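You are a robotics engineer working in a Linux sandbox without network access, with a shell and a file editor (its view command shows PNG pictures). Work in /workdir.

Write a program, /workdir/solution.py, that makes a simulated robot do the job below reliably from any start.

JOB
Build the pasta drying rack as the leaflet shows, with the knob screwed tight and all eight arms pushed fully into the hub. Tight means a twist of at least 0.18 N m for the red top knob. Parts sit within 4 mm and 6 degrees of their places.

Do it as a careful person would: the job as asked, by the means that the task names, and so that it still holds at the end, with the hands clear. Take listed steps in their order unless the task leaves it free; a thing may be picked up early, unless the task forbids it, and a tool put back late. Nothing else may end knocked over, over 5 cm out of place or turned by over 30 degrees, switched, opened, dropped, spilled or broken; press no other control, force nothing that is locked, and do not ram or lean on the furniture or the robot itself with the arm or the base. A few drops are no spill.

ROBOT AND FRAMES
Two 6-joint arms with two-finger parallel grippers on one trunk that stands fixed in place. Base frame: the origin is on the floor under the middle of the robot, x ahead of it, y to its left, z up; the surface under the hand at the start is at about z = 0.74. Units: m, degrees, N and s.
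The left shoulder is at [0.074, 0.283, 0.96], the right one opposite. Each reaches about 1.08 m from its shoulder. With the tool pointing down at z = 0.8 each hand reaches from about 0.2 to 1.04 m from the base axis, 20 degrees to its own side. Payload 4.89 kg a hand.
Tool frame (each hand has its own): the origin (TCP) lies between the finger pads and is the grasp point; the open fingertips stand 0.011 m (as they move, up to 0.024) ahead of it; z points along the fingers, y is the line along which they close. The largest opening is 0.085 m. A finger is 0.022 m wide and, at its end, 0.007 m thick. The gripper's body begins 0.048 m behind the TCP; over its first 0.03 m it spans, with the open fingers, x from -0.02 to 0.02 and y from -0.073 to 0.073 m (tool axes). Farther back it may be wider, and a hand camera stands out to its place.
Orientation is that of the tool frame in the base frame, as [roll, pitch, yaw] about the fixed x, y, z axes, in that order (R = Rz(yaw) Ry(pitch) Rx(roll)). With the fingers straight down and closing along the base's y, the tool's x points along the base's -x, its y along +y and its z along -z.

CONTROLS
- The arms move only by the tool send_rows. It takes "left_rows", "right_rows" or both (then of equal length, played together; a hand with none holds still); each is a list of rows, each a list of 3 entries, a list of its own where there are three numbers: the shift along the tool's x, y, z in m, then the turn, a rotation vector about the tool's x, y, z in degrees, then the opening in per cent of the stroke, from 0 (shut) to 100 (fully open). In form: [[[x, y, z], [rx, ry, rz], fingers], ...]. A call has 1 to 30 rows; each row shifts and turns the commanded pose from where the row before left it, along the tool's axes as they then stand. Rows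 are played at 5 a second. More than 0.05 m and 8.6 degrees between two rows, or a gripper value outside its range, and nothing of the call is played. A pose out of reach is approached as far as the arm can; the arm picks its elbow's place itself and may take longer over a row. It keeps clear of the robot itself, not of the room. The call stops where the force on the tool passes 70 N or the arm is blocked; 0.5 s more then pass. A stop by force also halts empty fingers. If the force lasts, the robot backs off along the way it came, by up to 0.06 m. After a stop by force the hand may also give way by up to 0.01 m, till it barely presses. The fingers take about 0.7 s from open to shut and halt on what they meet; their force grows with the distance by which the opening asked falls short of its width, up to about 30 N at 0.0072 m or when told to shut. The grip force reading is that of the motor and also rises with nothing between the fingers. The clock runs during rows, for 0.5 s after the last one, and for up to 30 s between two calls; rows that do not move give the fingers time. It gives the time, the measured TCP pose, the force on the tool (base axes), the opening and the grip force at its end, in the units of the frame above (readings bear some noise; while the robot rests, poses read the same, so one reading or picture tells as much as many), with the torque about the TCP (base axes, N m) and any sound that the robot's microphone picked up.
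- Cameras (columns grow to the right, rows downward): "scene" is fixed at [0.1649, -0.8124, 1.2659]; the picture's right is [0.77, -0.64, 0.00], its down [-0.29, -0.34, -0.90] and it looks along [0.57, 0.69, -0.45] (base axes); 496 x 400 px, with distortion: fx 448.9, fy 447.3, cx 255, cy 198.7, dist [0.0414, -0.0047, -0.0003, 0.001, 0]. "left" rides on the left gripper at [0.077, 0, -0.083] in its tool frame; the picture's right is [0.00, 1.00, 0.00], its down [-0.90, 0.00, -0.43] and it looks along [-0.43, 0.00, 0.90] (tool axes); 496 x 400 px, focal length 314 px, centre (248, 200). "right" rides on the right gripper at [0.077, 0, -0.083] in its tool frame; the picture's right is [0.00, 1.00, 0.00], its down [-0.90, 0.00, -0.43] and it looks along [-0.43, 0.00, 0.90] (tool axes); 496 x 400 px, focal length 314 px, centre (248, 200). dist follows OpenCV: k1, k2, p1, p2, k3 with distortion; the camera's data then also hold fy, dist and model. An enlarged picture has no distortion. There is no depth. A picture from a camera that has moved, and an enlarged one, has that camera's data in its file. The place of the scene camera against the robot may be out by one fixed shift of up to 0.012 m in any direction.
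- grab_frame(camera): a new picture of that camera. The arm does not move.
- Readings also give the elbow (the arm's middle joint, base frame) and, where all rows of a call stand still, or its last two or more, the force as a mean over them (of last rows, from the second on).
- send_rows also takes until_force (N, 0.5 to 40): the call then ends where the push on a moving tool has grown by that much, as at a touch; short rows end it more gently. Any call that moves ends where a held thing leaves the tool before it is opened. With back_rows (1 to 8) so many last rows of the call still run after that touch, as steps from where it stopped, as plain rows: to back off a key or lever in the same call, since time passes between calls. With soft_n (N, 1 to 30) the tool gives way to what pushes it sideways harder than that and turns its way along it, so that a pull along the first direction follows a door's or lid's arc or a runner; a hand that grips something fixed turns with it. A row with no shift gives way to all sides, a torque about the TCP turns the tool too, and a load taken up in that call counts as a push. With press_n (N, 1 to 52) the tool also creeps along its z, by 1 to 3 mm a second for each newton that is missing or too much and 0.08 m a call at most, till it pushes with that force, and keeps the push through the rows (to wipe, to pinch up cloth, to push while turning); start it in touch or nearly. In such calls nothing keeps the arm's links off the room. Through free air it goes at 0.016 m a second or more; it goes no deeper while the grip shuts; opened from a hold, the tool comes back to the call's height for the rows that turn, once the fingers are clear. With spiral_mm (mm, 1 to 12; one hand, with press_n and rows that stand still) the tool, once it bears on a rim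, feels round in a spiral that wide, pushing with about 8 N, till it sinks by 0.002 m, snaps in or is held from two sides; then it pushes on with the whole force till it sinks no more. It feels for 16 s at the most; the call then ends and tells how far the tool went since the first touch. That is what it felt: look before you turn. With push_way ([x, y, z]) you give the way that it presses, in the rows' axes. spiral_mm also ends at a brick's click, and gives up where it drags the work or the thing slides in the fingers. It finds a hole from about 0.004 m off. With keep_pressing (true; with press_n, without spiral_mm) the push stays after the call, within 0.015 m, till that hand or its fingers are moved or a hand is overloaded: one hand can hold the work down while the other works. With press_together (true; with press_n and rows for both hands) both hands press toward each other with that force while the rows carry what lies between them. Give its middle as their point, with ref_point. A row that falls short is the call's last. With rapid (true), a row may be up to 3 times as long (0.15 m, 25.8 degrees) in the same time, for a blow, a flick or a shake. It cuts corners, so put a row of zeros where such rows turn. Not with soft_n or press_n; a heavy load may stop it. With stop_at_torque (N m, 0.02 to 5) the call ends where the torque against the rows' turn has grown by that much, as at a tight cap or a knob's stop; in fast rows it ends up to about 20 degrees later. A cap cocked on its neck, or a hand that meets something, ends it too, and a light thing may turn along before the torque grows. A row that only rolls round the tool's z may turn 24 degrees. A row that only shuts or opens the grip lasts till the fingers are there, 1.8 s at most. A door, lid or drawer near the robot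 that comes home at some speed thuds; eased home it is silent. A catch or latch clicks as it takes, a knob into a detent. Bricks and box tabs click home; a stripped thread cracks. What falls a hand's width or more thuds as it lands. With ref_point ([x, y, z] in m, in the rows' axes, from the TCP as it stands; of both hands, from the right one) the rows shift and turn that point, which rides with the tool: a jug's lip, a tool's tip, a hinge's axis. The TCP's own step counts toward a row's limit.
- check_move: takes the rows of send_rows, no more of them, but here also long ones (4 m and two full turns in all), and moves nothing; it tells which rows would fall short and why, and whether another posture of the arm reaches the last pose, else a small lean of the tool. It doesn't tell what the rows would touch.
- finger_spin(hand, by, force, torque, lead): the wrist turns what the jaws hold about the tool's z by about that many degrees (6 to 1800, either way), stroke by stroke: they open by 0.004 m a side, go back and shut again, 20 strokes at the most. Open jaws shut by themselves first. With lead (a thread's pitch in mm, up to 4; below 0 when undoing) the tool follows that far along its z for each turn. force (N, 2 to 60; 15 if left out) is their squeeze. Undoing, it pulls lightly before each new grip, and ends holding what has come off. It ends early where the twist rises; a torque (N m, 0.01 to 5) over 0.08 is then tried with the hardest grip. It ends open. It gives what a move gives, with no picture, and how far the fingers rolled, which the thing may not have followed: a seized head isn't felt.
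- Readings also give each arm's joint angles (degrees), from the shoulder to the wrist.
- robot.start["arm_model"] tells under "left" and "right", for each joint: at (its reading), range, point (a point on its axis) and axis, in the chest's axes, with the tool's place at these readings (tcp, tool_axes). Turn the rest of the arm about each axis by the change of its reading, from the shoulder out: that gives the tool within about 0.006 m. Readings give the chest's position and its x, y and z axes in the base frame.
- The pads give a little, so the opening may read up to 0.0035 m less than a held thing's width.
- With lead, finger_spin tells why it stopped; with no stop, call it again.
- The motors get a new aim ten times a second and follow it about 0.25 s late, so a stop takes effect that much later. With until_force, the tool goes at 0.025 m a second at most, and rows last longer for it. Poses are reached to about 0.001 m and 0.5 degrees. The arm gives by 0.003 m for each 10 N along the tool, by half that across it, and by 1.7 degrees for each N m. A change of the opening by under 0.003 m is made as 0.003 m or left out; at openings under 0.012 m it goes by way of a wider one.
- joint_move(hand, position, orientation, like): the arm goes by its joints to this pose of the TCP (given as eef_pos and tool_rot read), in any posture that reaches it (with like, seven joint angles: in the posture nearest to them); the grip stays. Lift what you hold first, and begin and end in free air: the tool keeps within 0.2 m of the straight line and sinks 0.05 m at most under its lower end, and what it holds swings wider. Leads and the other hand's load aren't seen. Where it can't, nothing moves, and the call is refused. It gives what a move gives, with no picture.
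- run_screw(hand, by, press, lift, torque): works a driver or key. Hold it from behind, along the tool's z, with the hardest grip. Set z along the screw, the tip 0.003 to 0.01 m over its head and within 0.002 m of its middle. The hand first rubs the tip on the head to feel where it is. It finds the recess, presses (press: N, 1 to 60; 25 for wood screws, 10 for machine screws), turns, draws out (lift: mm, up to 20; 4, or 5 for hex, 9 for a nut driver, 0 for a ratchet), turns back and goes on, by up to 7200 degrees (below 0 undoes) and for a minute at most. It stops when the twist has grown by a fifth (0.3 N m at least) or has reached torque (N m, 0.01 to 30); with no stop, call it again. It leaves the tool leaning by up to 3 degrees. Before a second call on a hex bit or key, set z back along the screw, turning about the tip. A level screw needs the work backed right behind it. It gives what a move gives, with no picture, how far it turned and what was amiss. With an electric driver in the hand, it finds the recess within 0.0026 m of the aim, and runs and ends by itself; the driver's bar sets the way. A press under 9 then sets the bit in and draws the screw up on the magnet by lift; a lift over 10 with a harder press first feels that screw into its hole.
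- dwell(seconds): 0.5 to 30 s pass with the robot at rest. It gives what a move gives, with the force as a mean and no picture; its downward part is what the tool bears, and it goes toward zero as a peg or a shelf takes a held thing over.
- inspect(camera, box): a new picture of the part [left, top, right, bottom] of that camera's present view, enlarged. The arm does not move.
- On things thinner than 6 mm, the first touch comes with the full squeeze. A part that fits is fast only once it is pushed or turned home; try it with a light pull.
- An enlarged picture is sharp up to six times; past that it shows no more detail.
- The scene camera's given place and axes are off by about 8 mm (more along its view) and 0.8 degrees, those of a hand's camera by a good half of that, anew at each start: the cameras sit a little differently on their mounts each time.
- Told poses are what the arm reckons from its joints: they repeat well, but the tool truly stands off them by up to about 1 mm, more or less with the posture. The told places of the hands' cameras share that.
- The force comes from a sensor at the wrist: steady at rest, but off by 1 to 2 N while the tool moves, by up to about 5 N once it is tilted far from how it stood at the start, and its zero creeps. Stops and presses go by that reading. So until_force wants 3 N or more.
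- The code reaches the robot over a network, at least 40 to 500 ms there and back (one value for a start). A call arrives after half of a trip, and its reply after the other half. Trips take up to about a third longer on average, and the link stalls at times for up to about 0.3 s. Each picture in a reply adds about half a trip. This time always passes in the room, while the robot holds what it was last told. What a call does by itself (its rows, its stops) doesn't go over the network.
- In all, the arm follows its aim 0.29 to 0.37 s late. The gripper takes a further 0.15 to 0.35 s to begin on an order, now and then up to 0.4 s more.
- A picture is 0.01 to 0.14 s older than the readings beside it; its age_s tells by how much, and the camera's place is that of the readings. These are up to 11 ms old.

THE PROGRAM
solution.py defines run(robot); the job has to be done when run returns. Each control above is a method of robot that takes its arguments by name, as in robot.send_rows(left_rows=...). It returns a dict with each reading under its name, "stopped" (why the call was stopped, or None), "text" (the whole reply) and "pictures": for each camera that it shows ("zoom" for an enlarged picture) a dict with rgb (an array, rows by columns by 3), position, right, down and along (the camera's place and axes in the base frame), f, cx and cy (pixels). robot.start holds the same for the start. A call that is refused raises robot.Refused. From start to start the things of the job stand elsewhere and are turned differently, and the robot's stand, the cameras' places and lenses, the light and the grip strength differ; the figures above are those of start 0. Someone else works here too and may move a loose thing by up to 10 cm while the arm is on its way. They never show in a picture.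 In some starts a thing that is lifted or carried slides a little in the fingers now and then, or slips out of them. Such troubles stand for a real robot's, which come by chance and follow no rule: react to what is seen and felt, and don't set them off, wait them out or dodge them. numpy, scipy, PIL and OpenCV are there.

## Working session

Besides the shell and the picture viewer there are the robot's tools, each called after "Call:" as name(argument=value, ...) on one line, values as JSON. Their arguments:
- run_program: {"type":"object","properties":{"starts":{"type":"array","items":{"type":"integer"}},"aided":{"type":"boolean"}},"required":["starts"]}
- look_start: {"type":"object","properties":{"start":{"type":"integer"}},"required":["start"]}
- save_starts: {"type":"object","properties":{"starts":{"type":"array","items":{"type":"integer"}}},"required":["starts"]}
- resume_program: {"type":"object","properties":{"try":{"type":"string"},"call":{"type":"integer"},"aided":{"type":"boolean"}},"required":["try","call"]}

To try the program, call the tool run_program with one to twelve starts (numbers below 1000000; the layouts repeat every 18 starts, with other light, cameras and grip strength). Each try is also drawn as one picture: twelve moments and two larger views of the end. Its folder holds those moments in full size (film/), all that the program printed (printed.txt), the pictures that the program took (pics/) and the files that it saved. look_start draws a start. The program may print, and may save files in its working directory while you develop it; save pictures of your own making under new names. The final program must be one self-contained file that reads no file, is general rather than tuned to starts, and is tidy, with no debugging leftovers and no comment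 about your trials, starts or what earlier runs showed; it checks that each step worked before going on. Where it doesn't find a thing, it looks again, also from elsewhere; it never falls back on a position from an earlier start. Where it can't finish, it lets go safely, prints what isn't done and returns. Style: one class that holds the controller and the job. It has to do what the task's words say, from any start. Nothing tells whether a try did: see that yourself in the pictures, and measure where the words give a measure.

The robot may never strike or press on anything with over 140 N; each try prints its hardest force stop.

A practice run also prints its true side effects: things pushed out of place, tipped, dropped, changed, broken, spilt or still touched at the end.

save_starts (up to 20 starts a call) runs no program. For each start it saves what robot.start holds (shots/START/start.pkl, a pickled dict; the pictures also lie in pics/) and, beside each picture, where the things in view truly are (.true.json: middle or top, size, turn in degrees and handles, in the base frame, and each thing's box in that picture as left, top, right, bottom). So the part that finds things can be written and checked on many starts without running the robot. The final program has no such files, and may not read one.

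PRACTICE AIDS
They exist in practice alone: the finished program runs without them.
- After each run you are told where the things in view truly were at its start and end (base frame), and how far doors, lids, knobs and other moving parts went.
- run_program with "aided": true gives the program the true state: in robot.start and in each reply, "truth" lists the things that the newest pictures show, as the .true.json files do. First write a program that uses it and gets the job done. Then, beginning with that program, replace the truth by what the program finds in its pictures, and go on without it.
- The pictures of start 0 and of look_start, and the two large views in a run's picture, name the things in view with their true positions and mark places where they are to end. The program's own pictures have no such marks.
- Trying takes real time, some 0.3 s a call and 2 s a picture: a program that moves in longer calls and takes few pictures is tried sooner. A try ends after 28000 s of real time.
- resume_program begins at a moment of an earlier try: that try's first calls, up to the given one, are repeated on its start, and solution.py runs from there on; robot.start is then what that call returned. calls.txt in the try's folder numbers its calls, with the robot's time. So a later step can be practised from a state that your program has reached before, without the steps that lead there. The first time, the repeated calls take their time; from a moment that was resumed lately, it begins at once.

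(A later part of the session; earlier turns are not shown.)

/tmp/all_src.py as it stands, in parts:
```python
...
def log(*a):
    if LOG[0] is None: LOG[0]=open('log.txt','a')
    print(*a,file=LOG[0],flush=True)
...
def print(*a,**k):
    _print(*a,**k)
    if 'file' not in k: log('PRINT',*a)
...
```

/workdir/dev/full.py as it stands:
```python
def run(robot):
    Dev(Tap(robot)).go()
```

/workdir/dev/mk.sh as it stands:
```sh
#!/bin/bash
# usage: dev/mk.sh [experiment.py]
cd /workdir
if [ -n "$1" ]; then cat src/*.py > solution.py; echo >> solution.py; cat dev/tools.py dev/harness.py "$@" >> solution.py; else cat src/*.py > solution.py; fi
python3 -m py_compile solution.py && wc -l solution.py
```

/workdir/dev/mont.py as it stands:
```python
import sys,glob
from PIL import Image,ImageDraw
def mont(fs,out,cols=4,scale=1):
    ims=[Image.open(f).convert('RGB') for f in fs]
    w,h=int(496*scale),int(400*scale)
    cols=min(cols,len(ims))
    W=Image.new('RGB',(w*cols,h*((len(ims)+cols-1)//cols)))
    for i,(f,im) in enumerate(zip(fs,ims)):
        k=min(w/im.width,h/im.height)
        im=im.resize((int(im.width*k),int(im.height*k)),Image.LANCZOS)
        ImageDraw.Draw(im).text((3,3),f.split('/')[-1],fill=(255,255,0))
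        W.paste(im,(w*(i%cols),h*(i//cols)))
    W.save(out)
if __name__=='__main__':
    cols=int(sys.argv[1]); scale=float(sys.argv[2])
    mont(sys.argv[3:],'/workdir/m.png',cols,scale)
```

```bash
cd /workdir; dev/mk.sh dev/full.py; for d in 022_start0 022_start38 023_start38; do ls -l --time-style=full-iso runs/$d | awk '{print $7}' | sort | sed -n '2p;$p' | cut -c1-8 | tr '\n' ' '; echo; done; cat > dev/sum.py <<'EOF'
import sys,glob,re,numpy as np
for d in sorted(glob.glob(f'/workdir/runs/{sys.argv[1]}_*'),key=lambda d:int(d.split('start')[1])):
    L=open(d+'/log.txt').read().split('\n')
    f=lambda key:[l for l in L if re.match(r'  \[\d+\] '+key,l)]
    F=lambda l:float(l.split('[')[-1].strip('] ').split()[1])
    print(d.split('_')[1],'plateau',[round(F(l)) for l in f('plateau')],'end',[round(F(l)) for l in f('pushed')],'lo',[round(float(l.split()[2])) for l in f('pushed')],'out',[round(float(l.split()[2])) for l in f('out')])
    print('    judge',' '.join(l.split()[-1] for l in f('judge')),'| lowered',' '.join(l.split()[-1] for l in f('lowered')),'| pressed',len(f('pressed')),'| aside',len([l for l in L if l.startswith('  aside')]))
EOF
```

```text
1873 solution.py
00:00:00 19:04:10 
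00:00:00 18:25:24 
00:00:00 19:45:44 
```

Call:
run_program(starts=[40,41,42,43,44,45], aided=true)

```text
start 40: the program ran to its end; ended at 1055 s after 491 calls; force stops 0; side effects: none; picture: runs/024_start40/film.png
truly, at the start (base frame, m): lower rack foot middle [0.804, -0.04, 0.754], turned -156.0 degrees; upper rack foot middle [0.716, -0.256, 0.754], turned 98.0 degrees; turned rack post middle [0.932, -0.026, 0.757], turned 2.0 degrees; red rack hub middle [0.68, -0.42, 0.754], turned -122.0 degrees; wooden collar middle [0.97, -0.365, 0.746], turned -86.0 degrees; drying arm middle [0.716, 0.403, 0.746], turned 138.0 degrees; drying arm middle [0.57, 0.115, 0.746], turned 80.0 degrees; drying arm middle [0.828, 0.1, 0.746], turned -179.0 degrees; drying arm middle [0.78, 0.216, 0.746], turned -80.0 degrees; drying arm middle [0.574, 0.024, 0.746], turned -178.0 degrees; drying arm middle [0.692, 0.119, 0.751], turned -98.0 degrees; drying arm middle [0.559, -0.148, 0.746], turned 47.0 degrees; drying arm middle [0.608, -0.052, 0.746], turned 4.0 degrees; red top knob middle [0.659, -0.558, 0.755], turned -21.0 degrees
truly, at the end (base frame, m): lower rack foot middle [0.721, -0.216, 0.754], turned 180.0 degrees; upper rack foot middle [0.721, -0.216, 0.754], turned 180.0 degrees; turned rack post middle [0.721, -0.216, 0.881], turned 0.0 degrees; red rack hub middle [0.721, -0.216, 0.982], turned 0.0 degrees; wooden collar middle [0.721, -0.216, 1.002], turned -11.0 degrees; drying arm middle [0.845, 0.22, 0.746], turned 98.0 degrees; drying arm middle [0.57, 0.115, 0.746], turned 80.0 degrees; drying arm middle [0.828, 0.1, 0.746], turned -179.0 degrees; drying arm middle [0.78, 0.216, 0.746], turned -80.0 degrees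; drying arm middle [0.574, 0.024, 0.746], turned -178.0 degrees; drying arm middle [0.664, 0.077, 0.746], turned -179.0 degrees; drying arm middle [0.575, 0.31, 0.746], turned -93.0 degrees; drying arm middle [0.76, 0.024, 0.746], turned 8.0 degrees; red top knob middle [0.721, -0.216, 1.023], turned 51.0 degrees
Setback: the arm does not lie well in the fingers.
Setback: the arm does not go into the hub.
Setback: stopped in row 7 (left hand): the held thing left the tool; the commanded pose is now the measured one.
Setback: stopped in row 3 (left hand): the held thing left the tool; the commanded pose is now the measured one.
Setback: the arm does not lie well in the fingers.
Setback: the left hand fell short of its goal.
Not done: push in arm 1, push in arm 2, push in arm 3, push in arm 4, push in arm 5, push in arm 6, push in arm 7, push in arm 8.
t 1055.1 calls 491

start 41: the program ran to its end; ended at 887 s after 314 calls; force stops 0; side effects: none; picture: runs/024_start41/film.png
truly, at the start (base frame, m): lower rack foot middle [0.75, -0.147, 0.754], turned -92.0 degrees; upper rack foot middle [0.925, -0.496, 0.754], turned -10.0 degrees; turned rack post middle [0.611, -0.351, 0.757], turned 155.0 degrees; red rack hub middle [0.811, -0.479, 0.754], turned 43.0 degrees; wooden collar middle [0.854, -0.123, 0.746], turned -31.0 degrees; drying arm middle [0.612, 0.317, 0.746], turned 91.0 degrees; drying arm middle [0.716, 0.396, 0.746], turned 178.0 degrees; drying arm middle [0.725, 0.298, 0.761], turned -180.0 degrees; drying arm middle [0.725, 0.266, 0.761], turned -180.0 degrees; drying arm middle [0.645, -0.062, 0.746], turned 49.0 degrees; drying arm middle [0.849, 0.155, 0.746], turned 72.0 degrees; drying arm middle [0.615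, 0.171, 0.746], turned 55.0 degrees; drying arm middle [0.842, -0.109, 0.757], turned -52.0 degrees; red top knob middle [0.887, -0.296, 0.755], turned -169.0 degrees
truly, at the end (base frame, m): lower rack foot middle [0.665, -0.09, 0.754], turned -93.0 degrees; upper rack foot middle [0.665, -0.09, 0.754], turned 87.0 degrees; turned rack post middle [0.665, -0.09, 0.881], turned 177.0 degrees; red rack hub middle [0.808, -0.485, 0.769], turned 24.0 degrees; wooden collar middle [0.854, -0.122, 0.746], turned -31.0 degrees; drying arm middle [0.612, 0.317, 0.746], turned 91.0 degrees; drying arm middle [0.716, 0.396, 0.746], turned 178.0 degrees; drying arm middle [0.725, 0.298, 0.761], turned -180.0 degrees; drying arm middle [0.725, 0.266, 0.761], turned -180.0 degrees; drying arm middle [0.629, 0.131, 0.746], turned 49.0 degrees; drying arm middle [0.849, 0.155, 0.746], turned 72.0 degrees; drying arm middle [0.615, 0.171, 0.746], turned 55.0 degrees; drying arm middle [0.807, 0.056, 0.746], turned 8.0 degrees; red top knob middle [0.887, -0.296, 0.755], turned -169.0 degrees
Setback: stopped in row 5 (right hand): the held thing left the tool; the commanded pose is now the measured one.
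Setback: no hub is to be seen.
Setback: no hub is to be seen.
Setback: no hub is to be seen.
Setback: no hub is to be seen.
Setback: no hub is to be seen.
Not done: fit the hub, fit the collar, fit the knob, tighten the knob, push in arm 1, push in arm 2, push in arm 3, push in arm 4, push in arm 5, push in arm 6, push in arm 7, push in arm 8.
t 886.3 calls 314

start 42: the program ran to its end; ended at 1217 s after 583 calls; force stops 0; side effects: none; picture: runs/024_start42/film.png
truly, at the start (base frame, m): lower rack foot middle [0.658, -0.057, 0.754], turned -81.0 degrees; upper rack foot middle [0.698, -0.219, 0.754], turned 86.0 degrees; turned rack post middle [0.761, -0.335, 0.757], turned -89.0 degrees; red rack hub middle [0.494, -0.322, 0.754], turned 146.0 degrees; wooden collar middle [0.639, -0.423, 0.746], turned 118.0 degrees; drying arm middle [0.518, 0.34, 0.746], turned -101.0 degrees; drying arm middle [0.674, 0.415, 0.746], turned -171.0 degrees; drying arm middle [0.565, 0.202, 0.746], turned -94.0 degrees; drying arm middle [0.612, 0.096, 0.746], turned 9.0 degrees; drying arm middle [0.747, 0.018, 0.746], turned -93.0 degrees; drying arm middle [0.555, -0.082, 0.746], turned 126.0 degrees; drying arm middle [0.49, 0.164, 0.746], turned 108.0 degrees; drying arm middle [0.505, 0.033, 0.746], turned 180.0 degrees; red top knob middle [0.531, -0.401, 0.755], turned 138.0 degrees; leaflet middle [0.992, 0.078, 0.873], turned -94.0 degrees
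truly, at the end (base frame, m): lower rack foot middle [0.679, -0.154, 0.754], turned -43.0 degrees; upper rack foot middle [0.679, -0.154, 0.754], turned 137.0 degrees; turned rack post middle [0.679, -0.154, 0.881], turned -133.0 degrees; red rack hub middle [0.679, -0.154, 0.982], turned -135.0 degrees; wooden collar middle [0.678, -0.154, 1.002], turned -105.0 degrees; drying arm middle [0.737, -0.095, 0.981], turned 46.0 degrees; drying arm middle [0.61, 0.406, 0.746], turned -174.0 degrees; drying arm middle [0.619, -0.096, 0.981], turned 135.0 degrees; drying arm middle [0.62, -0.214, 0.981], turned -134.0 degrees; drying arm middle [0.68, -0.238, 0.981], turned -89.0 degrees; drying arm middle [0.762, -0.153, 0.981], turned 1.0 degrees; drying arm middle [0.738, -0.213, 0.981], turned -44.0 degrees; drying arm middle [0.595, -0.155, 0.981], turned -179.0 degrees; red top knob middle [0.679, -0.154, 1.023], turned -102.0 degrees
Setback: the arm does not lie well in the fingers.
Setback: the arm does not lie well in the fingers.
Setback: the arm does not lie well in the fingers.
Setback: the left hand fell short of its goal.
Setback: the arm does not lie well in the fingers.
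Setback: the left hand fell short of its goal.
Not done: push in arm 8.
t 1217.0 calls 583

start 43: the program ran to its end; ended at 1650 s after 756 calls; force stops 0; side effects: none; picture: runs/024_start43/film.png
truly, at the start (base frame, m): lower rack foot middle [0.872, 0.036, 0.754], turned -74.0 degrees; upper rack foot middle [0.82, -0.163, 0.754], turned -34.0 degrees; turned rack post middle [0.777, -0.051, 0.766], turned -164.0 degrees; red rack hub middle [0.678, -0.473, 0.754], turned 87.0 degrees; wooden collar middle [0.658, -0.04, 0.746], turned 82.0 degrees; drying arm middle [0.678, 0.453, 0.746], turned -167.0 degrees; drying arm middle [0.599, 0.344, 0.746], turned -35.0 degrees; drying arm middle [0.725, 0.298, 0.761], turned 180.0 degrees; drying arm middle [0.725, 0.266, 0.761], turned 180.0 degrees; drying arm middle [0.604, 0.098, 0.746], turned -113.0 degrees; drying arm middle [0.774, -0.016, 0.746], turned 87.0 degrees; drying arm middle [0.725, 0.17, 0.761], turned 180.0 degrees; drying arm middle [0.867, 0.171, 0.746], turned 134.0 degrees; red top knob middle [0.704, -0.399, 0.755], turned 20.0 degrees
truly, at the end (base frame, m): lower rack foot middle [0.736, -0.238, 0.754], turned -41.0 degrees; upper rack foot middle [0.736, -0.238, 0.754], turned -41.0 degrees; turned rack post middle [0.737, -0.238, 0.881], turned 137.0 degrees; red rack hub middle [0.737, -0.238, 0.982], turned -135.0 degrees; wooden collar middle [0.736, -0.238, 1.002], turned -179.0 degrees; drying arm middle [0.796, -0.297, 0.981], turned -45.0 degrees; drying arm middle [0.795, -0.178, 0.982], turned 46.0 degrees; drying arm middle [0.736, -0.155, 0.981], turned 91.0 degrees; drying arm middle [0.82, -0.238, 0.982], turned 0.0 degrees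; drying arm middle [0.64, -0.238, 0.977], turned -180.0 degrees; drying arm middle [0.678, -0.179, 0.981], turned 135.0 degrees; drying arm middle [0.678, -0.297, 0.981], turned -135.0 degrees; drying arm middle [0.736, -0.323, 0.98], turned -90.0 degrees; red top knob middle [0.736, -0.238, 1.023], turned 147.0 degrees
Setback: the post is not between the fingers.
Setback: stopped in row 3 (right hand): the held thing left the tool; the commanded pose is now the measured one.
Setback: the arm does not lie well in the fingers.
Setback: the arm does not lie well in the fingers.
Setback: stopped in row 14 (left hand): the held thing left the tool; the commanded pose is now the measured one.
Setback: the arm does not lie well in the fingers.
Setback: stopped in row 5 (left hand): the held thing left the tool; the commanded pose is now the measured one.
Setback: the arm is not between the fingers.
Setback: the arm does not lie as it did.
The rack is built.
t 1650.2 calls 756

start 44: the program ran to its end; ended at 1071 s after 499 calls; force stops 0; side effects: none; picture: runs/024_start44/film.png
truly, at the start (base frame, m): lower rack foot middle [0.709, -0.014, 0.754], turned -86.0 degrees; upper rack foot middle [0.97, -0.435, 0.754], turned 102.0 degrees; turned rack post middle [0.844, -0.171, 0.757], turned -150.0 degrees; red rack hub middle [0.567, -0.22, 0.754], turned 133.0 degrees; wooden collar middle [0.774, -0.166, 0.746], turned -26.0 degrees; drying arm middle [0.675, 0.362, 0.761], turned 180.0 degrees; drying arm middle [0.575, 0.268, 0.746], turned -84.0 degrees; drying arm middle [0.675, 0.298, 0.761], turned 180.0 degrees; drying arm middle [0.675, 0.266, 0.761], turned 180.0 degrees; drying arm middle [0.791, -0.005, 0.746], turned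 106.0 degrees; drying arm middle [0.588, 0.119, 0.746], turned 55.0 degrees; drying arm middle [0.702, 0.447, 0.746], turned -162.0 degrees; drying arm middle [0.533, -0.009, 0.746], turned -137.0 degrees; red top knob middle [0.68, -0.353, 0.755], turned 25.0 degrees
truly, at the end (base frame, m): lower rack foot middle [0.636, -0.116, 0.754], turned -43.0 degrees; upper rack foot middle [0.636, -0.116, 0.754], turned 137.0 degrees; turned rack post middle [0.636, -0.116, 0.881], turned -133.0 degrees; red rack hub middle [0.636, -0.116, 0.982], turned -135.0 degrees; wooden collar middle [0.636, -0.116, 1.002], turned 110.0 degrees; drying arm middle [0.695, -0.057, 0.981], turned 45.0 degrees; drying arm middle [0.695, -0.175, 0.982], turned -45.0 degrees; drying arm middle [0.72, -0.116, 0.982], turned 0.0 degrees; drying arm middle [0.636, -0.199, 0.982], turned -90.0 degrees; drying arm middle [0.577, -0.175, 0.981], turned -135.0 degrees; drying arm middle [0.553, -0.117, 0.981], turned -179.0 degrees; drying arm middle [0.636, -0.032, 0.982], turned 90.0 degrees; drying arm middle [0.577, -0.056, 0.982], turned 134.0 degrees; red top knob middle [0.636, -0.116, 1.023], turned 129.0 degrees
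Setback: the arm does not lie well in the fingers.
The rack is built.
t 1071.2 calls 499

start 45: the program ran to its end; ended at 953 s after 374 calls; force stops 0; side effects: none; picture: runs/024_start45/film.png
truly, at the start (base frame, m): lower rack foot middle [0.897, -0.186, 0.754], turned -104.0 degrees; upper rack foot middle [0.645, -0.172, 0.754], turned 30.0 degrees; turned rack post middle [0.573, -0.504, 0.756], turned 23.0 degrees; red rack hub middle [0.773, -0.316, 0.754], turned -174.0 degrees; wooden collar middle [0.584, -0.435, 0.746], turned -14.0 degrees; drying arm middle [0.646, 0.425, 0.746], turned -64.0 degrees; drying arm middle [0.773, 0.397, 0.75], turned 35.0 degrees; drying arm middle [0.725, 0.298, 0.761], turned 180.0 degrees; drying arm middle [0.725, 0.266, 0.761], turned 180.0 degrees; drying arm middle [0.808, 0.019, 0.746], turned -117.0 degrees; drying arm middle [0.854, 0.149, 0.746], turned -9.0 degrees; drying arm middle [0.729, 0.086, 0.75], turned -104.0 degrees; drying arm middle [0.596, 0.145, 0.746], turned -71.0 degrees; red top knob middle [0.687, -0.472, 0.755], turned -22.0 degrees
truly, at the end (base frame, m): lower rack foot middle [0.682, -0.138, 0.754], turned -106.0 degrees; upper rack foot middle [0.682, -0.138, 0.754], turned 74.0 degrees; turned rack post middle [0.682, -0.137, 0.881], turned 164.0 degrees; red rack hub middle [0.682, -0.137, 0.982], turned -103.0 degrees; wooden collar middle [0.673, -0.116, 1.012], turned 134.0 degrees; drying arm middle [0.646, 0.425, 0.746], turned -64.0 degrees; drying arm middle [0.592, 0.092, 0.746], turned 95.0 degrees; drying arm middle [0.725, 0.298, 0.761], turned 180.0 degrees; drying arm middle [0.725, 0.266, 0.761], turned 180.0 degrees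; drying arm middle [0.826, 0.042, 0.746], turned 83.0 degrees; drying arm middle [0.844, 0.22, 0.746], turned -89.0 degrees; drying arm middle [0.792, 0.075, 0.746], turned 75.0 degrees; drying arm middle [0.898, 0.292, 0.746], turned -71.0 degrees; red top knob middle [0.687, -0.472, 0.755], turned -22.0 degrees
Setback: the post is not between the fingers.
Setback: the collar is not to be seen on the rack.
Setback: no collar is to be seen.
Setback: no collar is to be seen.
Setback: no collar is to be seen.
Setback: no collar is to be seen.
Setback: no collar is to be seen.
Not done: fit the collar, fit the knob, tighten the knob, push in arm 1, push in arm 2, push in arm 3, push in arm 4, push in arm 5, push in arm 6, push in arm 7, push in arm 8.
t 952.3 calls 374
```

```bash
cd /workdir; python3 dev/sum.py 024; cd runs; grep -B9 "does not lie well" 024_start44/log.txt | cut -c1-150;  grep -h " held " 024_start4[0234]/log.txt | awk '{print $4}' | cut -d: -f2 | tr '\n' ' '
```

```text
start40 plateau [22, 23, 18, 22, 21, 22, 24, 23] end [28, 32, 25, 27, 30, 26, 28, 30] lo [6, 0, 7, 5, 8, 4, 5, 7] out [18, 18, 17, 16, 18, 17]
    judge -0.1 0.5 -0.2 0.2 0.1 | lowered 14.2 14.0 13.6 11.8 0.5 25.4 20.0 0.8 0.5 0.4 0.9 | pressed 0 | aside 9
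start41 plateau [] end [] lo [] out []
    judge -0.3 0.3 | lowered 13.5 1.3 27.7 27.7 27.7 27.5 28.0 26.4 26.0 3.8 25.6 10.6 1.4 | pressed 0 | aside 12
start42 plateau [7, 6, 8, 9, 10, 19, 7, 20, 20, 18, 24, 16, 23] end [19, 20, 21, 20, 22, 22, 20, 22, 20, 23, 24, 23, 24] lo [0, 0, 0, 0, 0, 1, -1, 0, -1, 4, -5, 4, -4] out [1, 1, 1, 1, 1, 2, 0, 15, 14]
    judge 0.1 0.3 -0.0 0.3 0.2 2.1 0.5 0.2 0.3 -0.5 0.4 -0.6 | lowered 1.3 10.8 1.4 1.3 1.0 1.1 | pressed 0 | aside 5
start43 plateau [14, 15, 11, 12, 13, 10, 16, 14, 14, 12, 7, 13, 18] end [12, 12, 13, 15, 19, 18, 18, 20, 21, 16, 20, 18, 18] lo [-3, -3, -2, 0, 2, 0, 0, 3, -5, -2, 1, 1, 0] out [11, 1, 5, 1, 13, 3, 1, 1, 1, 1]
    judge -0.4 0.5 -0.9 0.1 0.2 0.2 0.5 -0.5 3.8 1.2 -0.5 -0.1 -0.5 0.0 | lowered 0.2 26.0 25.8 19.0 -0.8 0.5 0.9 7.1 7.0 5.2 -9.9 | pressed 1 | aside 10
start44 plateau [21, 12, 15, 13, 18, 8, 7, 8, 22, 20] end [28, 18, 18, 19, 20, 21, 21, 22, 23, 22] lo [6, 0, 0, 0, 0, 1, 0, 0, 2, 1] out [15, 0, 0, 0, 0, 0, 0, 0, 0]
    judge -0.0 0.4 0.1 0.2 0.2 -0.0 0.2 0.1 0.4 -0.4 0.2 -0.3 0.3 | lowered 26.6 13.9 13.5 11.5 12.6 0.1 1.1 0.9 0.8 1.0 | pressed 0 | aside 5
start45 plateau [] end [] lo [] out []
    judge 0.1 0.5 -0.3 | lowered 15.4 1.3 24.4 8.4 0.7 0.6 25.0 23.3 14.2 -1.5 | pressed 0 | aside 6
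    [440] t=956.4 L17 [ 635   32 1004] F [ 0  0 -1] o=9.7  
  [441] held left arm:0.77/184 err[ 0.1 -1.7 -0.4]
    [442] t=958.0 L3 [ 635    3 1004] F [0 1 0] o=9.7  
    [443] t=960.9 L10 [ 637   -9 1005] F [ 0 22  0] o=9.7  
  [443] plateau  [ 0.3 22.3  0.5]
    [444] t=963.3 L8 [ 637  -23 1002] F [ 1 23 -3] o=9.7  
  [444] pushed  2.1 [ 0.7 23.2 -2.6]
    [445] t=964.9 L4 [ 636  -16 1004] F [ 1  2 -2] o=9.7  
  [446] held left arm:0.49/165 err[ -0.4 -13.6  -0.4]
PRINT Setback: the arm does not lie well in the fingers.
0.72/192 0.72/191 0.76/204 0.74/212 0.42/184 0.71/197 0.77/207 0.72/200 0.75/230 0.73/241 0.65/218 [748 in [776 in 0.72/199 0.75/214 0.71/223 0.69/228 0.68/220 0.41/209 0.70/217 0.69/196 0.65/210 0.67/192 0.69/214 0.71/193 0.72/210 0.68/188 0.72/213 0.71/189 0.70/217 0.67/196 0.68/207 0.74/186 0.67/223 0.35/202 0.64/224 0.29/197 0.70/226 0.67/236 0.71/251 0.28/214 0.72/228 0.69/237 0.69/252 0.26/213 [ in 0.71/217 0.48/188 0.76/233 0.50/193 0.64/195 0.87/209 0.65/218 0.86/197 [707 in 0.70/233 0.50/212 0.74/220 0.87/194 0.67/217 0.48/203 0.69/233 0.75/217 0.77/241 0.59/205 [734 in 0.66/196 0.86/181 0.71/236 0.79/207 0.68/216 0.83/193 0.71/234 0.75/209 0.74/212 0.77/212 0.78/236 0.89/236 0.77/208 0.82/202 0.81/178 0.84/204 0.85/195 0.82/225 0.81/200 0.83/200 0.87/189 0.78/207 0.88/183 0.82/210 0.94/184 0.77/184 0.49/165 0.82/218 0.76/208 
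```

```bash
cd /workdir/runs; for s in 40 41 43 44 45; do echo == $s; grep -E "measure right|lowered" 024_start$s/log.txt | grep -v "right hub:[^ ]* err[^a-z]*$" | sed -e 's/measure right//' -e 's/  */ /g' -e 's/ foot//g' | awk '{if ($2=="lowered") printf " L%s",$3; else printf "\n%s",$0}' | head -16; echo; done
```

```text
== 40

 [141] lower:0.96/740 err[ 0.7 0.2 -0.3] upper:0.85/805 err[ 0.7 0.5 -0.5] L14.2 L14.0 L13.6 L11.8
 [152] lower:0.96/721 err[ 0.3 0.2 -0.2] upper:0.85/836 err[ 0. 0.6 -0.4] L0.5
 [158] lower:0.97/551 err[0.3 0.5 0.2] upper:0.98/558 err[0.4 0.6 0.1]
 [172] upper:0.93/611 err[-0.1 0.7 -0.8] post:0.65/599 err[ 0.4 0.5 -0.8] L25.4 L20.0 L0.8
 [180] upper:0.92/410 err[ 0.1 -0. -0.6] post:0.72/411 err[-0.1 -0.5 -0.6]
 [194] post:0.83/391 err[-0.2 0.4 -0.9] hub:0.88/491 err[ 0.1 0.5 -0.9] L0.5
 [200] post:0.59/119 err[-0.1 0.2 -0.5] hub:0.97/311 err[ 0. 0.7 -0.3]
 [214] hub:0.96/442 err[-0.1 0.8 -0.6] collar:0.68/224 err[ 0.4 0.7 -0.8] L0.4
 [220] hub:0.99/243 err[-0.1 0.6 -0.4] collar:0.98/159 err[-0.4 -0.1 -0.3]
 [234] hub:0.97/334 err[-0.1 0.6 -0.7] knob:0.74/213 err[-0.8 0.5 -0.2] L0.9
 [240] hub:0.99/212 err[ 0.1 0.2 -0.9] knob:0.74/164 err[ 0.4 0.6 -1.5]
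== 41

 [95] lower:0.96/734 err[-0.9 -1.2 -2.4] upper:0.85/949 err[-1.2 -0.4 -1.6] L13.5 L1.3
 [102] lower:0.97/499 err[-1.2 0.4 -1.1] upper:0.97/651 err[-1.3 -0.2 -1.4]
 [116] upper:0.95/684 err[-1.3 -0.8 -0.7] post:0.62/655 err[-0.9 -0.9 -1.5]
 [122] upper:0.95/650 err[-0.8 -0.7 -1. ] post:0.65/671 err[-0.6 -1. -1.3] L27.7 L27.7 L27.7 L27.5
 [133] upper:0.95/667 err[-1.1 -0.7 -1. ] post:0.63/680 err[-0.9 -0.4 -1.6] L28.0 L26.4 L26.0 L3.8
 [144] upper:0.94/650 err[-0. -1.4 -0.4] post:0.61/637 err[-0.9 -0.9 -0.5] L25.6 L10.6 L1.4
 [152] upper:0.96/549 err[-0.8 -0.5 -1.7] post:0.69/423 err[-0.9 1. -1.8]
== 43

 [103] lower:0.97/714 err[ 0.1 -1. 0.5] upper:0.92/932 err[ 0.3 -1.9 -0.4] L0.2
 [109] lower:0.94/503 err[-0.4 -1.3 0.7] upper:0.99/635 err[-0.1 -2.3 0.3]
 [155] upper:0.98/548 err[-0.1 -1.3 -0.7] post:0.70/660 err[ 0.4 -1. -1.1] L26.0 L25.8 L19.0 L-0.8
 [164] upper:0.99/412 err[ 0.5 -2. -0.9] post:0.69/464 err[ 0.3 -0.9 -0.8]
 [201] post:0.77/378 err[ 0.1 -0.1 -0.6] hub:0.90/448 err[-0.3 -1.3 -0.5] L0.5
 [208] post:0.66/124 err[ 0.1 -1.2 -0.1] hub:1.00/293 err[-0.3 -2.1 -0.6]
 [222] hub:1.00/435 err[-0.2 -1.5 -1. ] collar:0.92/177 err[ 0.8 -1.8 -0.9] L0.9
 [228] hub:1.00/239 err[-0. -2. -0.2] collar:0.99/159 err[ 0.6 -1.7 -0.2]
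 [242] hub:0.90/331 err[-0.3 -1.1 -1.3] knob:0.57/223 err[ 0.7 -1.3 -1.9] L7.1 L7.0 L5.2 L-9.9
 [251] hub:1.00/213 err[ 0.4 -1.6 -0.8] knob:0.85/164 err[ 0.5 -1.4 -1.3]
== 44

 [115] lower:0.97/620 err[ 0.4 -1. -1.1] upper:0.91/817 err[ 0.2 -1.2 -0.8] L26.6 L13.9 L13.5 L11.5
 [126] lower:0.95/589 err[ 0.2 -1.3 -0.9] upper:0.87/844 err[ 0.7 -0.7 -0.7] L12.6 L0.1
 [133] lower:0.97/476 err[-0.2 -1.3 -0.6] upper:0.95/638 err[-0.4 -1.3 -0.6]
 [147] upper:0.96/715 err[-0.1 -1.3 -1. ] post:0.64/657 err[ 0.4 -0.9 -1.5]
 [153] upper:0.94/660 err[-0.1 -1.4 -0.8] post:0.62/642 err[ 0.7 -1. -1.1] L1.1
 [159] upper:0.98/494 err[ 0.7 0. -1.1] post:0.65/435 err[ 0.5 0.9 -1.1]
 [174] post:0.76/382 err[ 0.4 -0.9 -1.5] hub:0.88/461 err[ 0.4 -1.7 -1.2] L0.9
 [180] post:0.66/119 err[ 0.7 -0.8 -1. ] hub:0.94/300 err[-0. -0.8 -0.5]
 [195] hub:0.87/437 err[-0.2 -1. -0.7] collar:0.75/210 err[-0.3 -2. -0.1] L0.8
 [201] hub:0.89/240 err[-0.2 -1. -0.5] collar:0.93/158 err[ 0.4 -0.8 -0.2]
 [215] hub:0.92/332 err[-0.2 -1.1 -0.8] knob:0.70/221 err[-0.2 -1.7 -0.5] L1.0
 [221] hub:0.92/213 err[-0.2 -1.1 -0.8] knob:0.66/162 err[-0.3 -1.6 -1.3]
== 45

 [131] lower:0.90/757 err[ 0.5 1. -1.3] upper:0.71/977 err[-0.3 0.6 0.8] L15.4 L1.3
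 [138] lower:0.96/498 err[ 0.8 0.7 -1.2] upper:0.98/634 err[ 0.2 0.2 -1.1]
 [171] upper:0.94/633 err[ 1.1 0.9 -1.6] post:0.55/614 err[ 1.9 2.2 -1.9] L24.4 L8.4 L0.7
 [179] upper:0.96/522 err[ 1.4 1. -1.4] post:0.68/418 err[ 1.6 0.5 -1.3]
 [193] post:0.73/377 err[ 0. 0.6 -2. ] hub:0.79/477 err[ 1.5 0.5 -1.7] L0.6
 [199] post:0.65/107 err[ 1.3 0.1 -1.8] hub:1.00/314 err[ 1.2 0.4 -1.7]
 [213] hub:0.76/440 err[-1.3 0.2 -0.5] collar:0.60/205 err[ 0.9 0.1 -1. ] L25.0 L23.3 L14.2 L-1.5
 [222] hub:0.90/241 err[ 0.9 0.2 -1.3] collar:0.05/160 err[ 8.3 -21.3 -11.6]
```

```bash
cd /workdir/runs; ls 024_start41/v122* 024_start45/v213* 024_start45/v171*; python3 ../dev/mont.py 3 0.62 024_start41/v122* 024_start45/v171* 024_start45/v213*
```

```text
024_start41/v122_7measure.jpg
024_start41/v122_8measure.jpg
024_start41/v122_9measure.jpg
024_start45/v171_6measure.jpg
024_start45/v171_7measure.jpg
024_start45/v171_8measure.jpg
024_start45/v213_0measure.jpg
024_start45/v213_8measure.jpg
024_start45/v213_9measure.jpg
```

View /workdir/m.png

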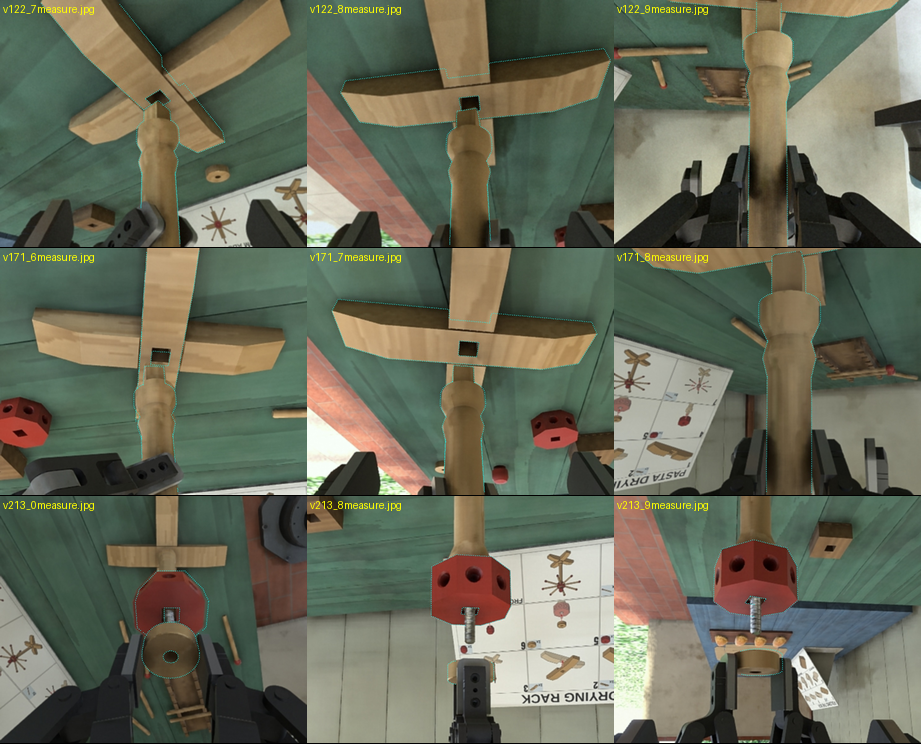

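```bash
cd /workdir/runs; python3 - <<'EOF'
import cv2,numpy as np
def c(f,x,y,w=200,h=220,k=2):
    im=cv2.imread(f); x=int(x*992/307); y=int(y*992/307); y0=max(y-h//2,0)
    return cv2.resize(im[y0:y0+h,x-w//2:x+w//2],None,fx=k,fy=k,interpolation=cv2.INTER_CUBIC)
a=[c('024_start41/v122_7measure.jpg',157,115,240),c('024_start41/v122_8measure.jpg',161,120,240),c('024_start41/v122_9measure.jpg',155,30,240)]
b=[c('024_start45/v213_0measure.jpg',171,145,240),c('024_start45/v213_8measure.jpg',163,160,240),c('024_start45/v213_9measure.jpg',142,150,240)]
cv2.imwrite('/workdir/m.png',np.vstack([np.hstack(a),np.hstack(b)]))
EOF
sed -n '/\[213\] measure right/,/\[222\]/p' 024_start45/log.txt | cut -c1-260
```

```text
  [213] measure right hub:0.76/440 err[-1.3  0.2 -0.5] collar:0.60/205 err[ 0.9  0.1 -1. ]
    [214] t=521.6 R2 [ 680 -136 1051] F [0 0 0] o=34.0  
    [215] t=523.9 R18 [ 680 -136 1046] F [0 0 1] o=34.0 {'until_force': 6} stopped in row 6 (right hand): the force on the tool changed by as much as was asked; the commanded pose now lies on the row's line, as far along as the tool got
  [215] lowered  25.0
    [216] t=528.1 R16 [ 680 -136 1044] F [ 0  0 10] o=34.0 {'press_n': 10} 
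  [216] lowered  23.3
    [217] t=532.5 R16 [ 680 -136 1035] F [ 0  0 11] o=33.7 {'press_n': 14} 
  [217] lowered  14.2
    [218] t=536.7 R16 [ 680 -136 1019] F [ 0  0 18] o=30.7 {'press_n': 18} 
  [218] lowered  -1.5
    [219] t=538.8 R1 [ 680 -136 1019] F [0 0 0] o=54.0  
    [220] t=540.3 R2 [ 678 -138 1090] F [0 0 0] o=54.0  
  [222] measure left hub:0.90/241 err[ 0.9  0.2 -1.3] collar:0.05/160 err[  8.3 -21.3 -11.6]
```

View /workdir/m.png

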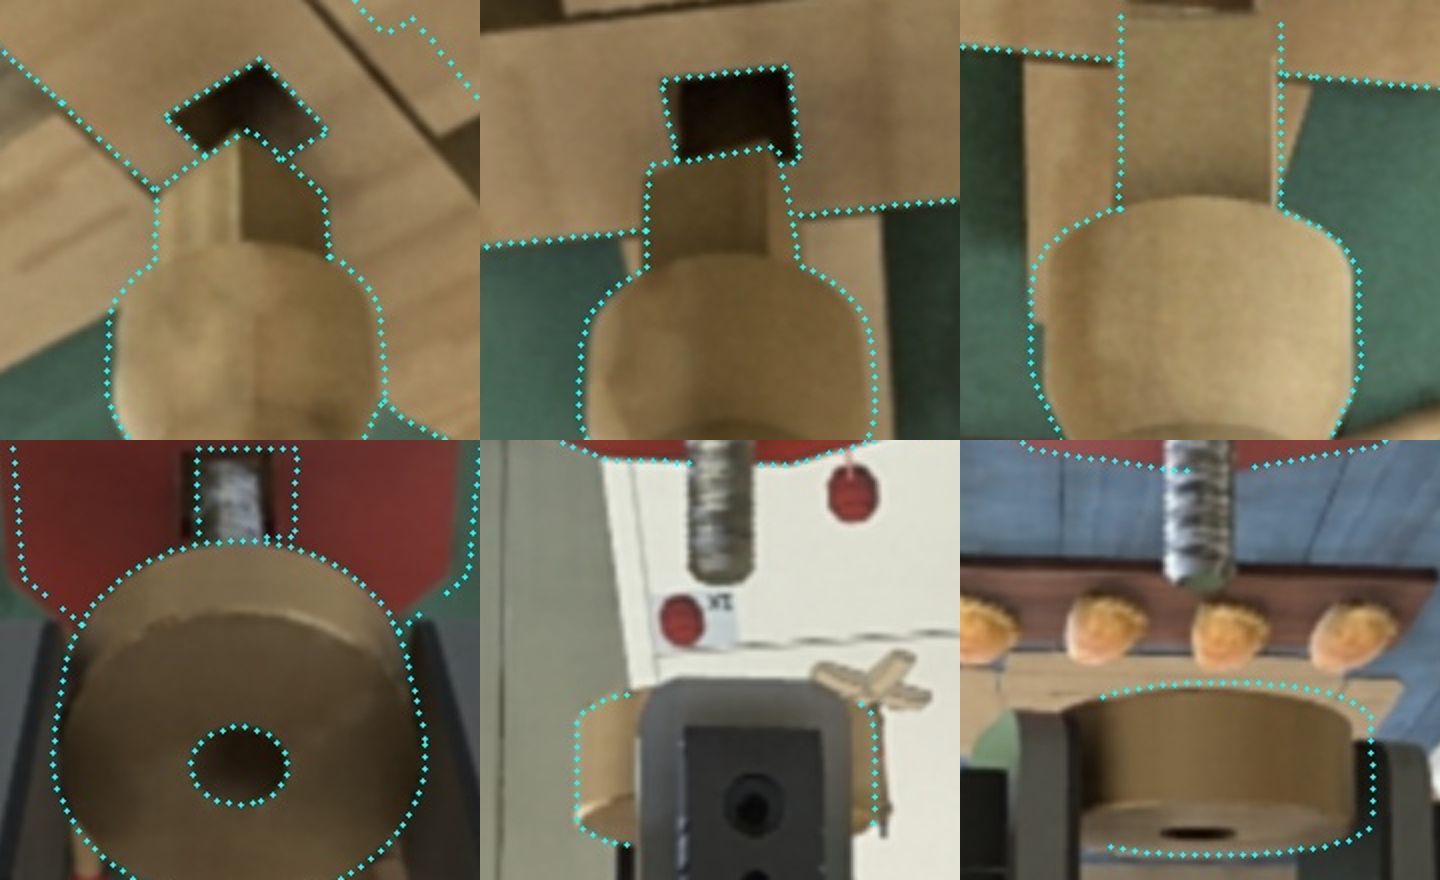

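```bash
cd /workdir/runs; awk '/done  tighten/{f=1} f' 024_start40/log.txt | grep -v -E "stock|rack " | cut -c1-140 | sed -n '9,44p'; grep -B4 -A3 "fell short" 024_start4[02]/log.txt -h | cut -c1-420 | grep -v stock
```

```text
    [265] t=656.7 R8 [ 719 -188 1008] F [0 0 0] o=58.1  
    [266] t=660.6 L16 [ 718  -80 1075] F [-1  1  0] o=85.1  
  [267] measure left hub:0.97/214 err[-0.5  0.1  0.2]
    [268] t=663.6 L11 [777  31 874] F [0 0 1] o=33.7  
  [269] confirm left arm:0.99/249 err[0.  0.4 0.4]
    [270] t=664.8 L2 [765  28 806] F [0 0 1] o=33.7  
    [271] t=667.1 L1 [757  25 766] F [0 0 1] o=33.7 {'until_force': 6} 
  [272] confirm left arm:1.00/280 err[0.3 0.4 0.8]
    [273] t=668.7 L1 [758  25 766] F [0 0 2] o=9.9  
    [274] t=670.0 L3 [758  25 821] F [0 0 0] o=9.9  
    [275] t=672.7 L10 [ 718  -42 1002] F [0 0 0] o=9.9  
  [276] held left arm:0.72/192 err[-0.9  0.3 -0.2]
    [277] t=673.7 L1 [719 -46 998] F [0 1 0] o=9.9  
  [278] held left arm:0.72/191 err[-0.9  0.   0.5]
    [279] t=675.2 L3 [718 -76 998] F [0 1 0] o=9.9  
    [280] t=677.8 L10 [719 -87 998] F [-1 22  1] o=9.9  
  [280] plateau  [-1.1 22.4  0.9]
    [281] t=680.1 L8 [719 -99 998] F [-1 28  0] o=9.9  
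  [281] pushed  6.1 [-1.3 28.2  0. ]
    [282] t=681.4 L3 [718 -95 998] F [ 0 14 -4] o=9.9  
  [283] held left arm:0.76/204 err[-0.4  0.1  1.6]
  [283] out  18.0 [-0.3 14.3 -4. ]
    [284] t=683.6 L7 [718 -67 998] F [0 1 0] o=9.9  
  [285] held left arm:0.74/212 err[-0.   0.8 -0.1]
    [286] t=684.9 L2 [720 -86 998] F [0 1 0] o=9.9  
    [287] t=687.5 L10 [721 -96 999] F [-2 23  4] o=9.9  
  [287] plateau  [-2.  23.2  3.8]
    [288] t=690.6 L12 [ 721 -117  998] F [ 0 32  1] o=9.7  
  [288] pushed  0.0 [-0.2 31.9  1.2]
    [289] t=692.1 L4 [ 720 -111  997] F [ 0 13 -1] o=9.7  
  [290] held left arm:0.42/184 err[ -0.5 -16.    0.6]
PRINT Setback: the arm does not lie well in the fingers.
  FREE HANDS
    [291] t=693.1 L1 [ 720 -111  997] F [ 1 13 -1] o=9.7  
    [292] t=696.6 L14 [745   8 816] F [0 0 1] o=9.7  
    [293] t=697.5 L1 [745  19 788] F [0 0 0] o=9.7  
PRINT Setback: the arm does not lie well in the fingers.
  FREE HANDS
    [480] t=1033.1 L1 [ 720 -146  998] F [ 3 16  0] o=9.7  
    [481] t=1036.4 L13 [727   4 813] F [0 0 1] o=9.7  
PRINT Setback: the left hand fell short of its goal.
  FREE HANDS
    [482] t=1037.3 L1 [727   3 813] F [0 0 1] o=9.7  
    [483] t=1038.4 L2 [726  19 819] F [0 0 0] o=9.7  
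--
PRINT Setback: the arm does not lie well in the fingers.
  FREE HANDS
    [518] t=1094.9 L1 [ 678 -102 1002] F [-1 14 -1] o=9.5  
    [519] t=1098.7 L15 [654 397 812] F [-1  0  1] o=9.5  
PRINT Setback: the left hand fell short of its goal.
  FREE HANDS
    [520] t=1099.6 L1 [654 397 812] F [-1  0  0] o=9.5  
    [521] t=1100.8 L2 [655 408 821] F [-1  0 -1] o=9.5  
--
PRINT Setback: the arm does not lie well in the fingers.
  FREE HANDS
    [572] t=1196.2 L1 [ 680  -96 1002] F [ 1 10 -1] o=9.5  
    [573] t=1200.1 L15 [636 396 813] F [-1  0  0] o=10.1  
PRINT Setback: the left hand fell short of its goal.
  FREE HANDS
    [574] t=1201.0 L1 [637 396 813] F [-1  0 -1] o=10.1  
    [575] t=1202.2 L2 [636 406 821] F [0 1 0] o=10.1  
```

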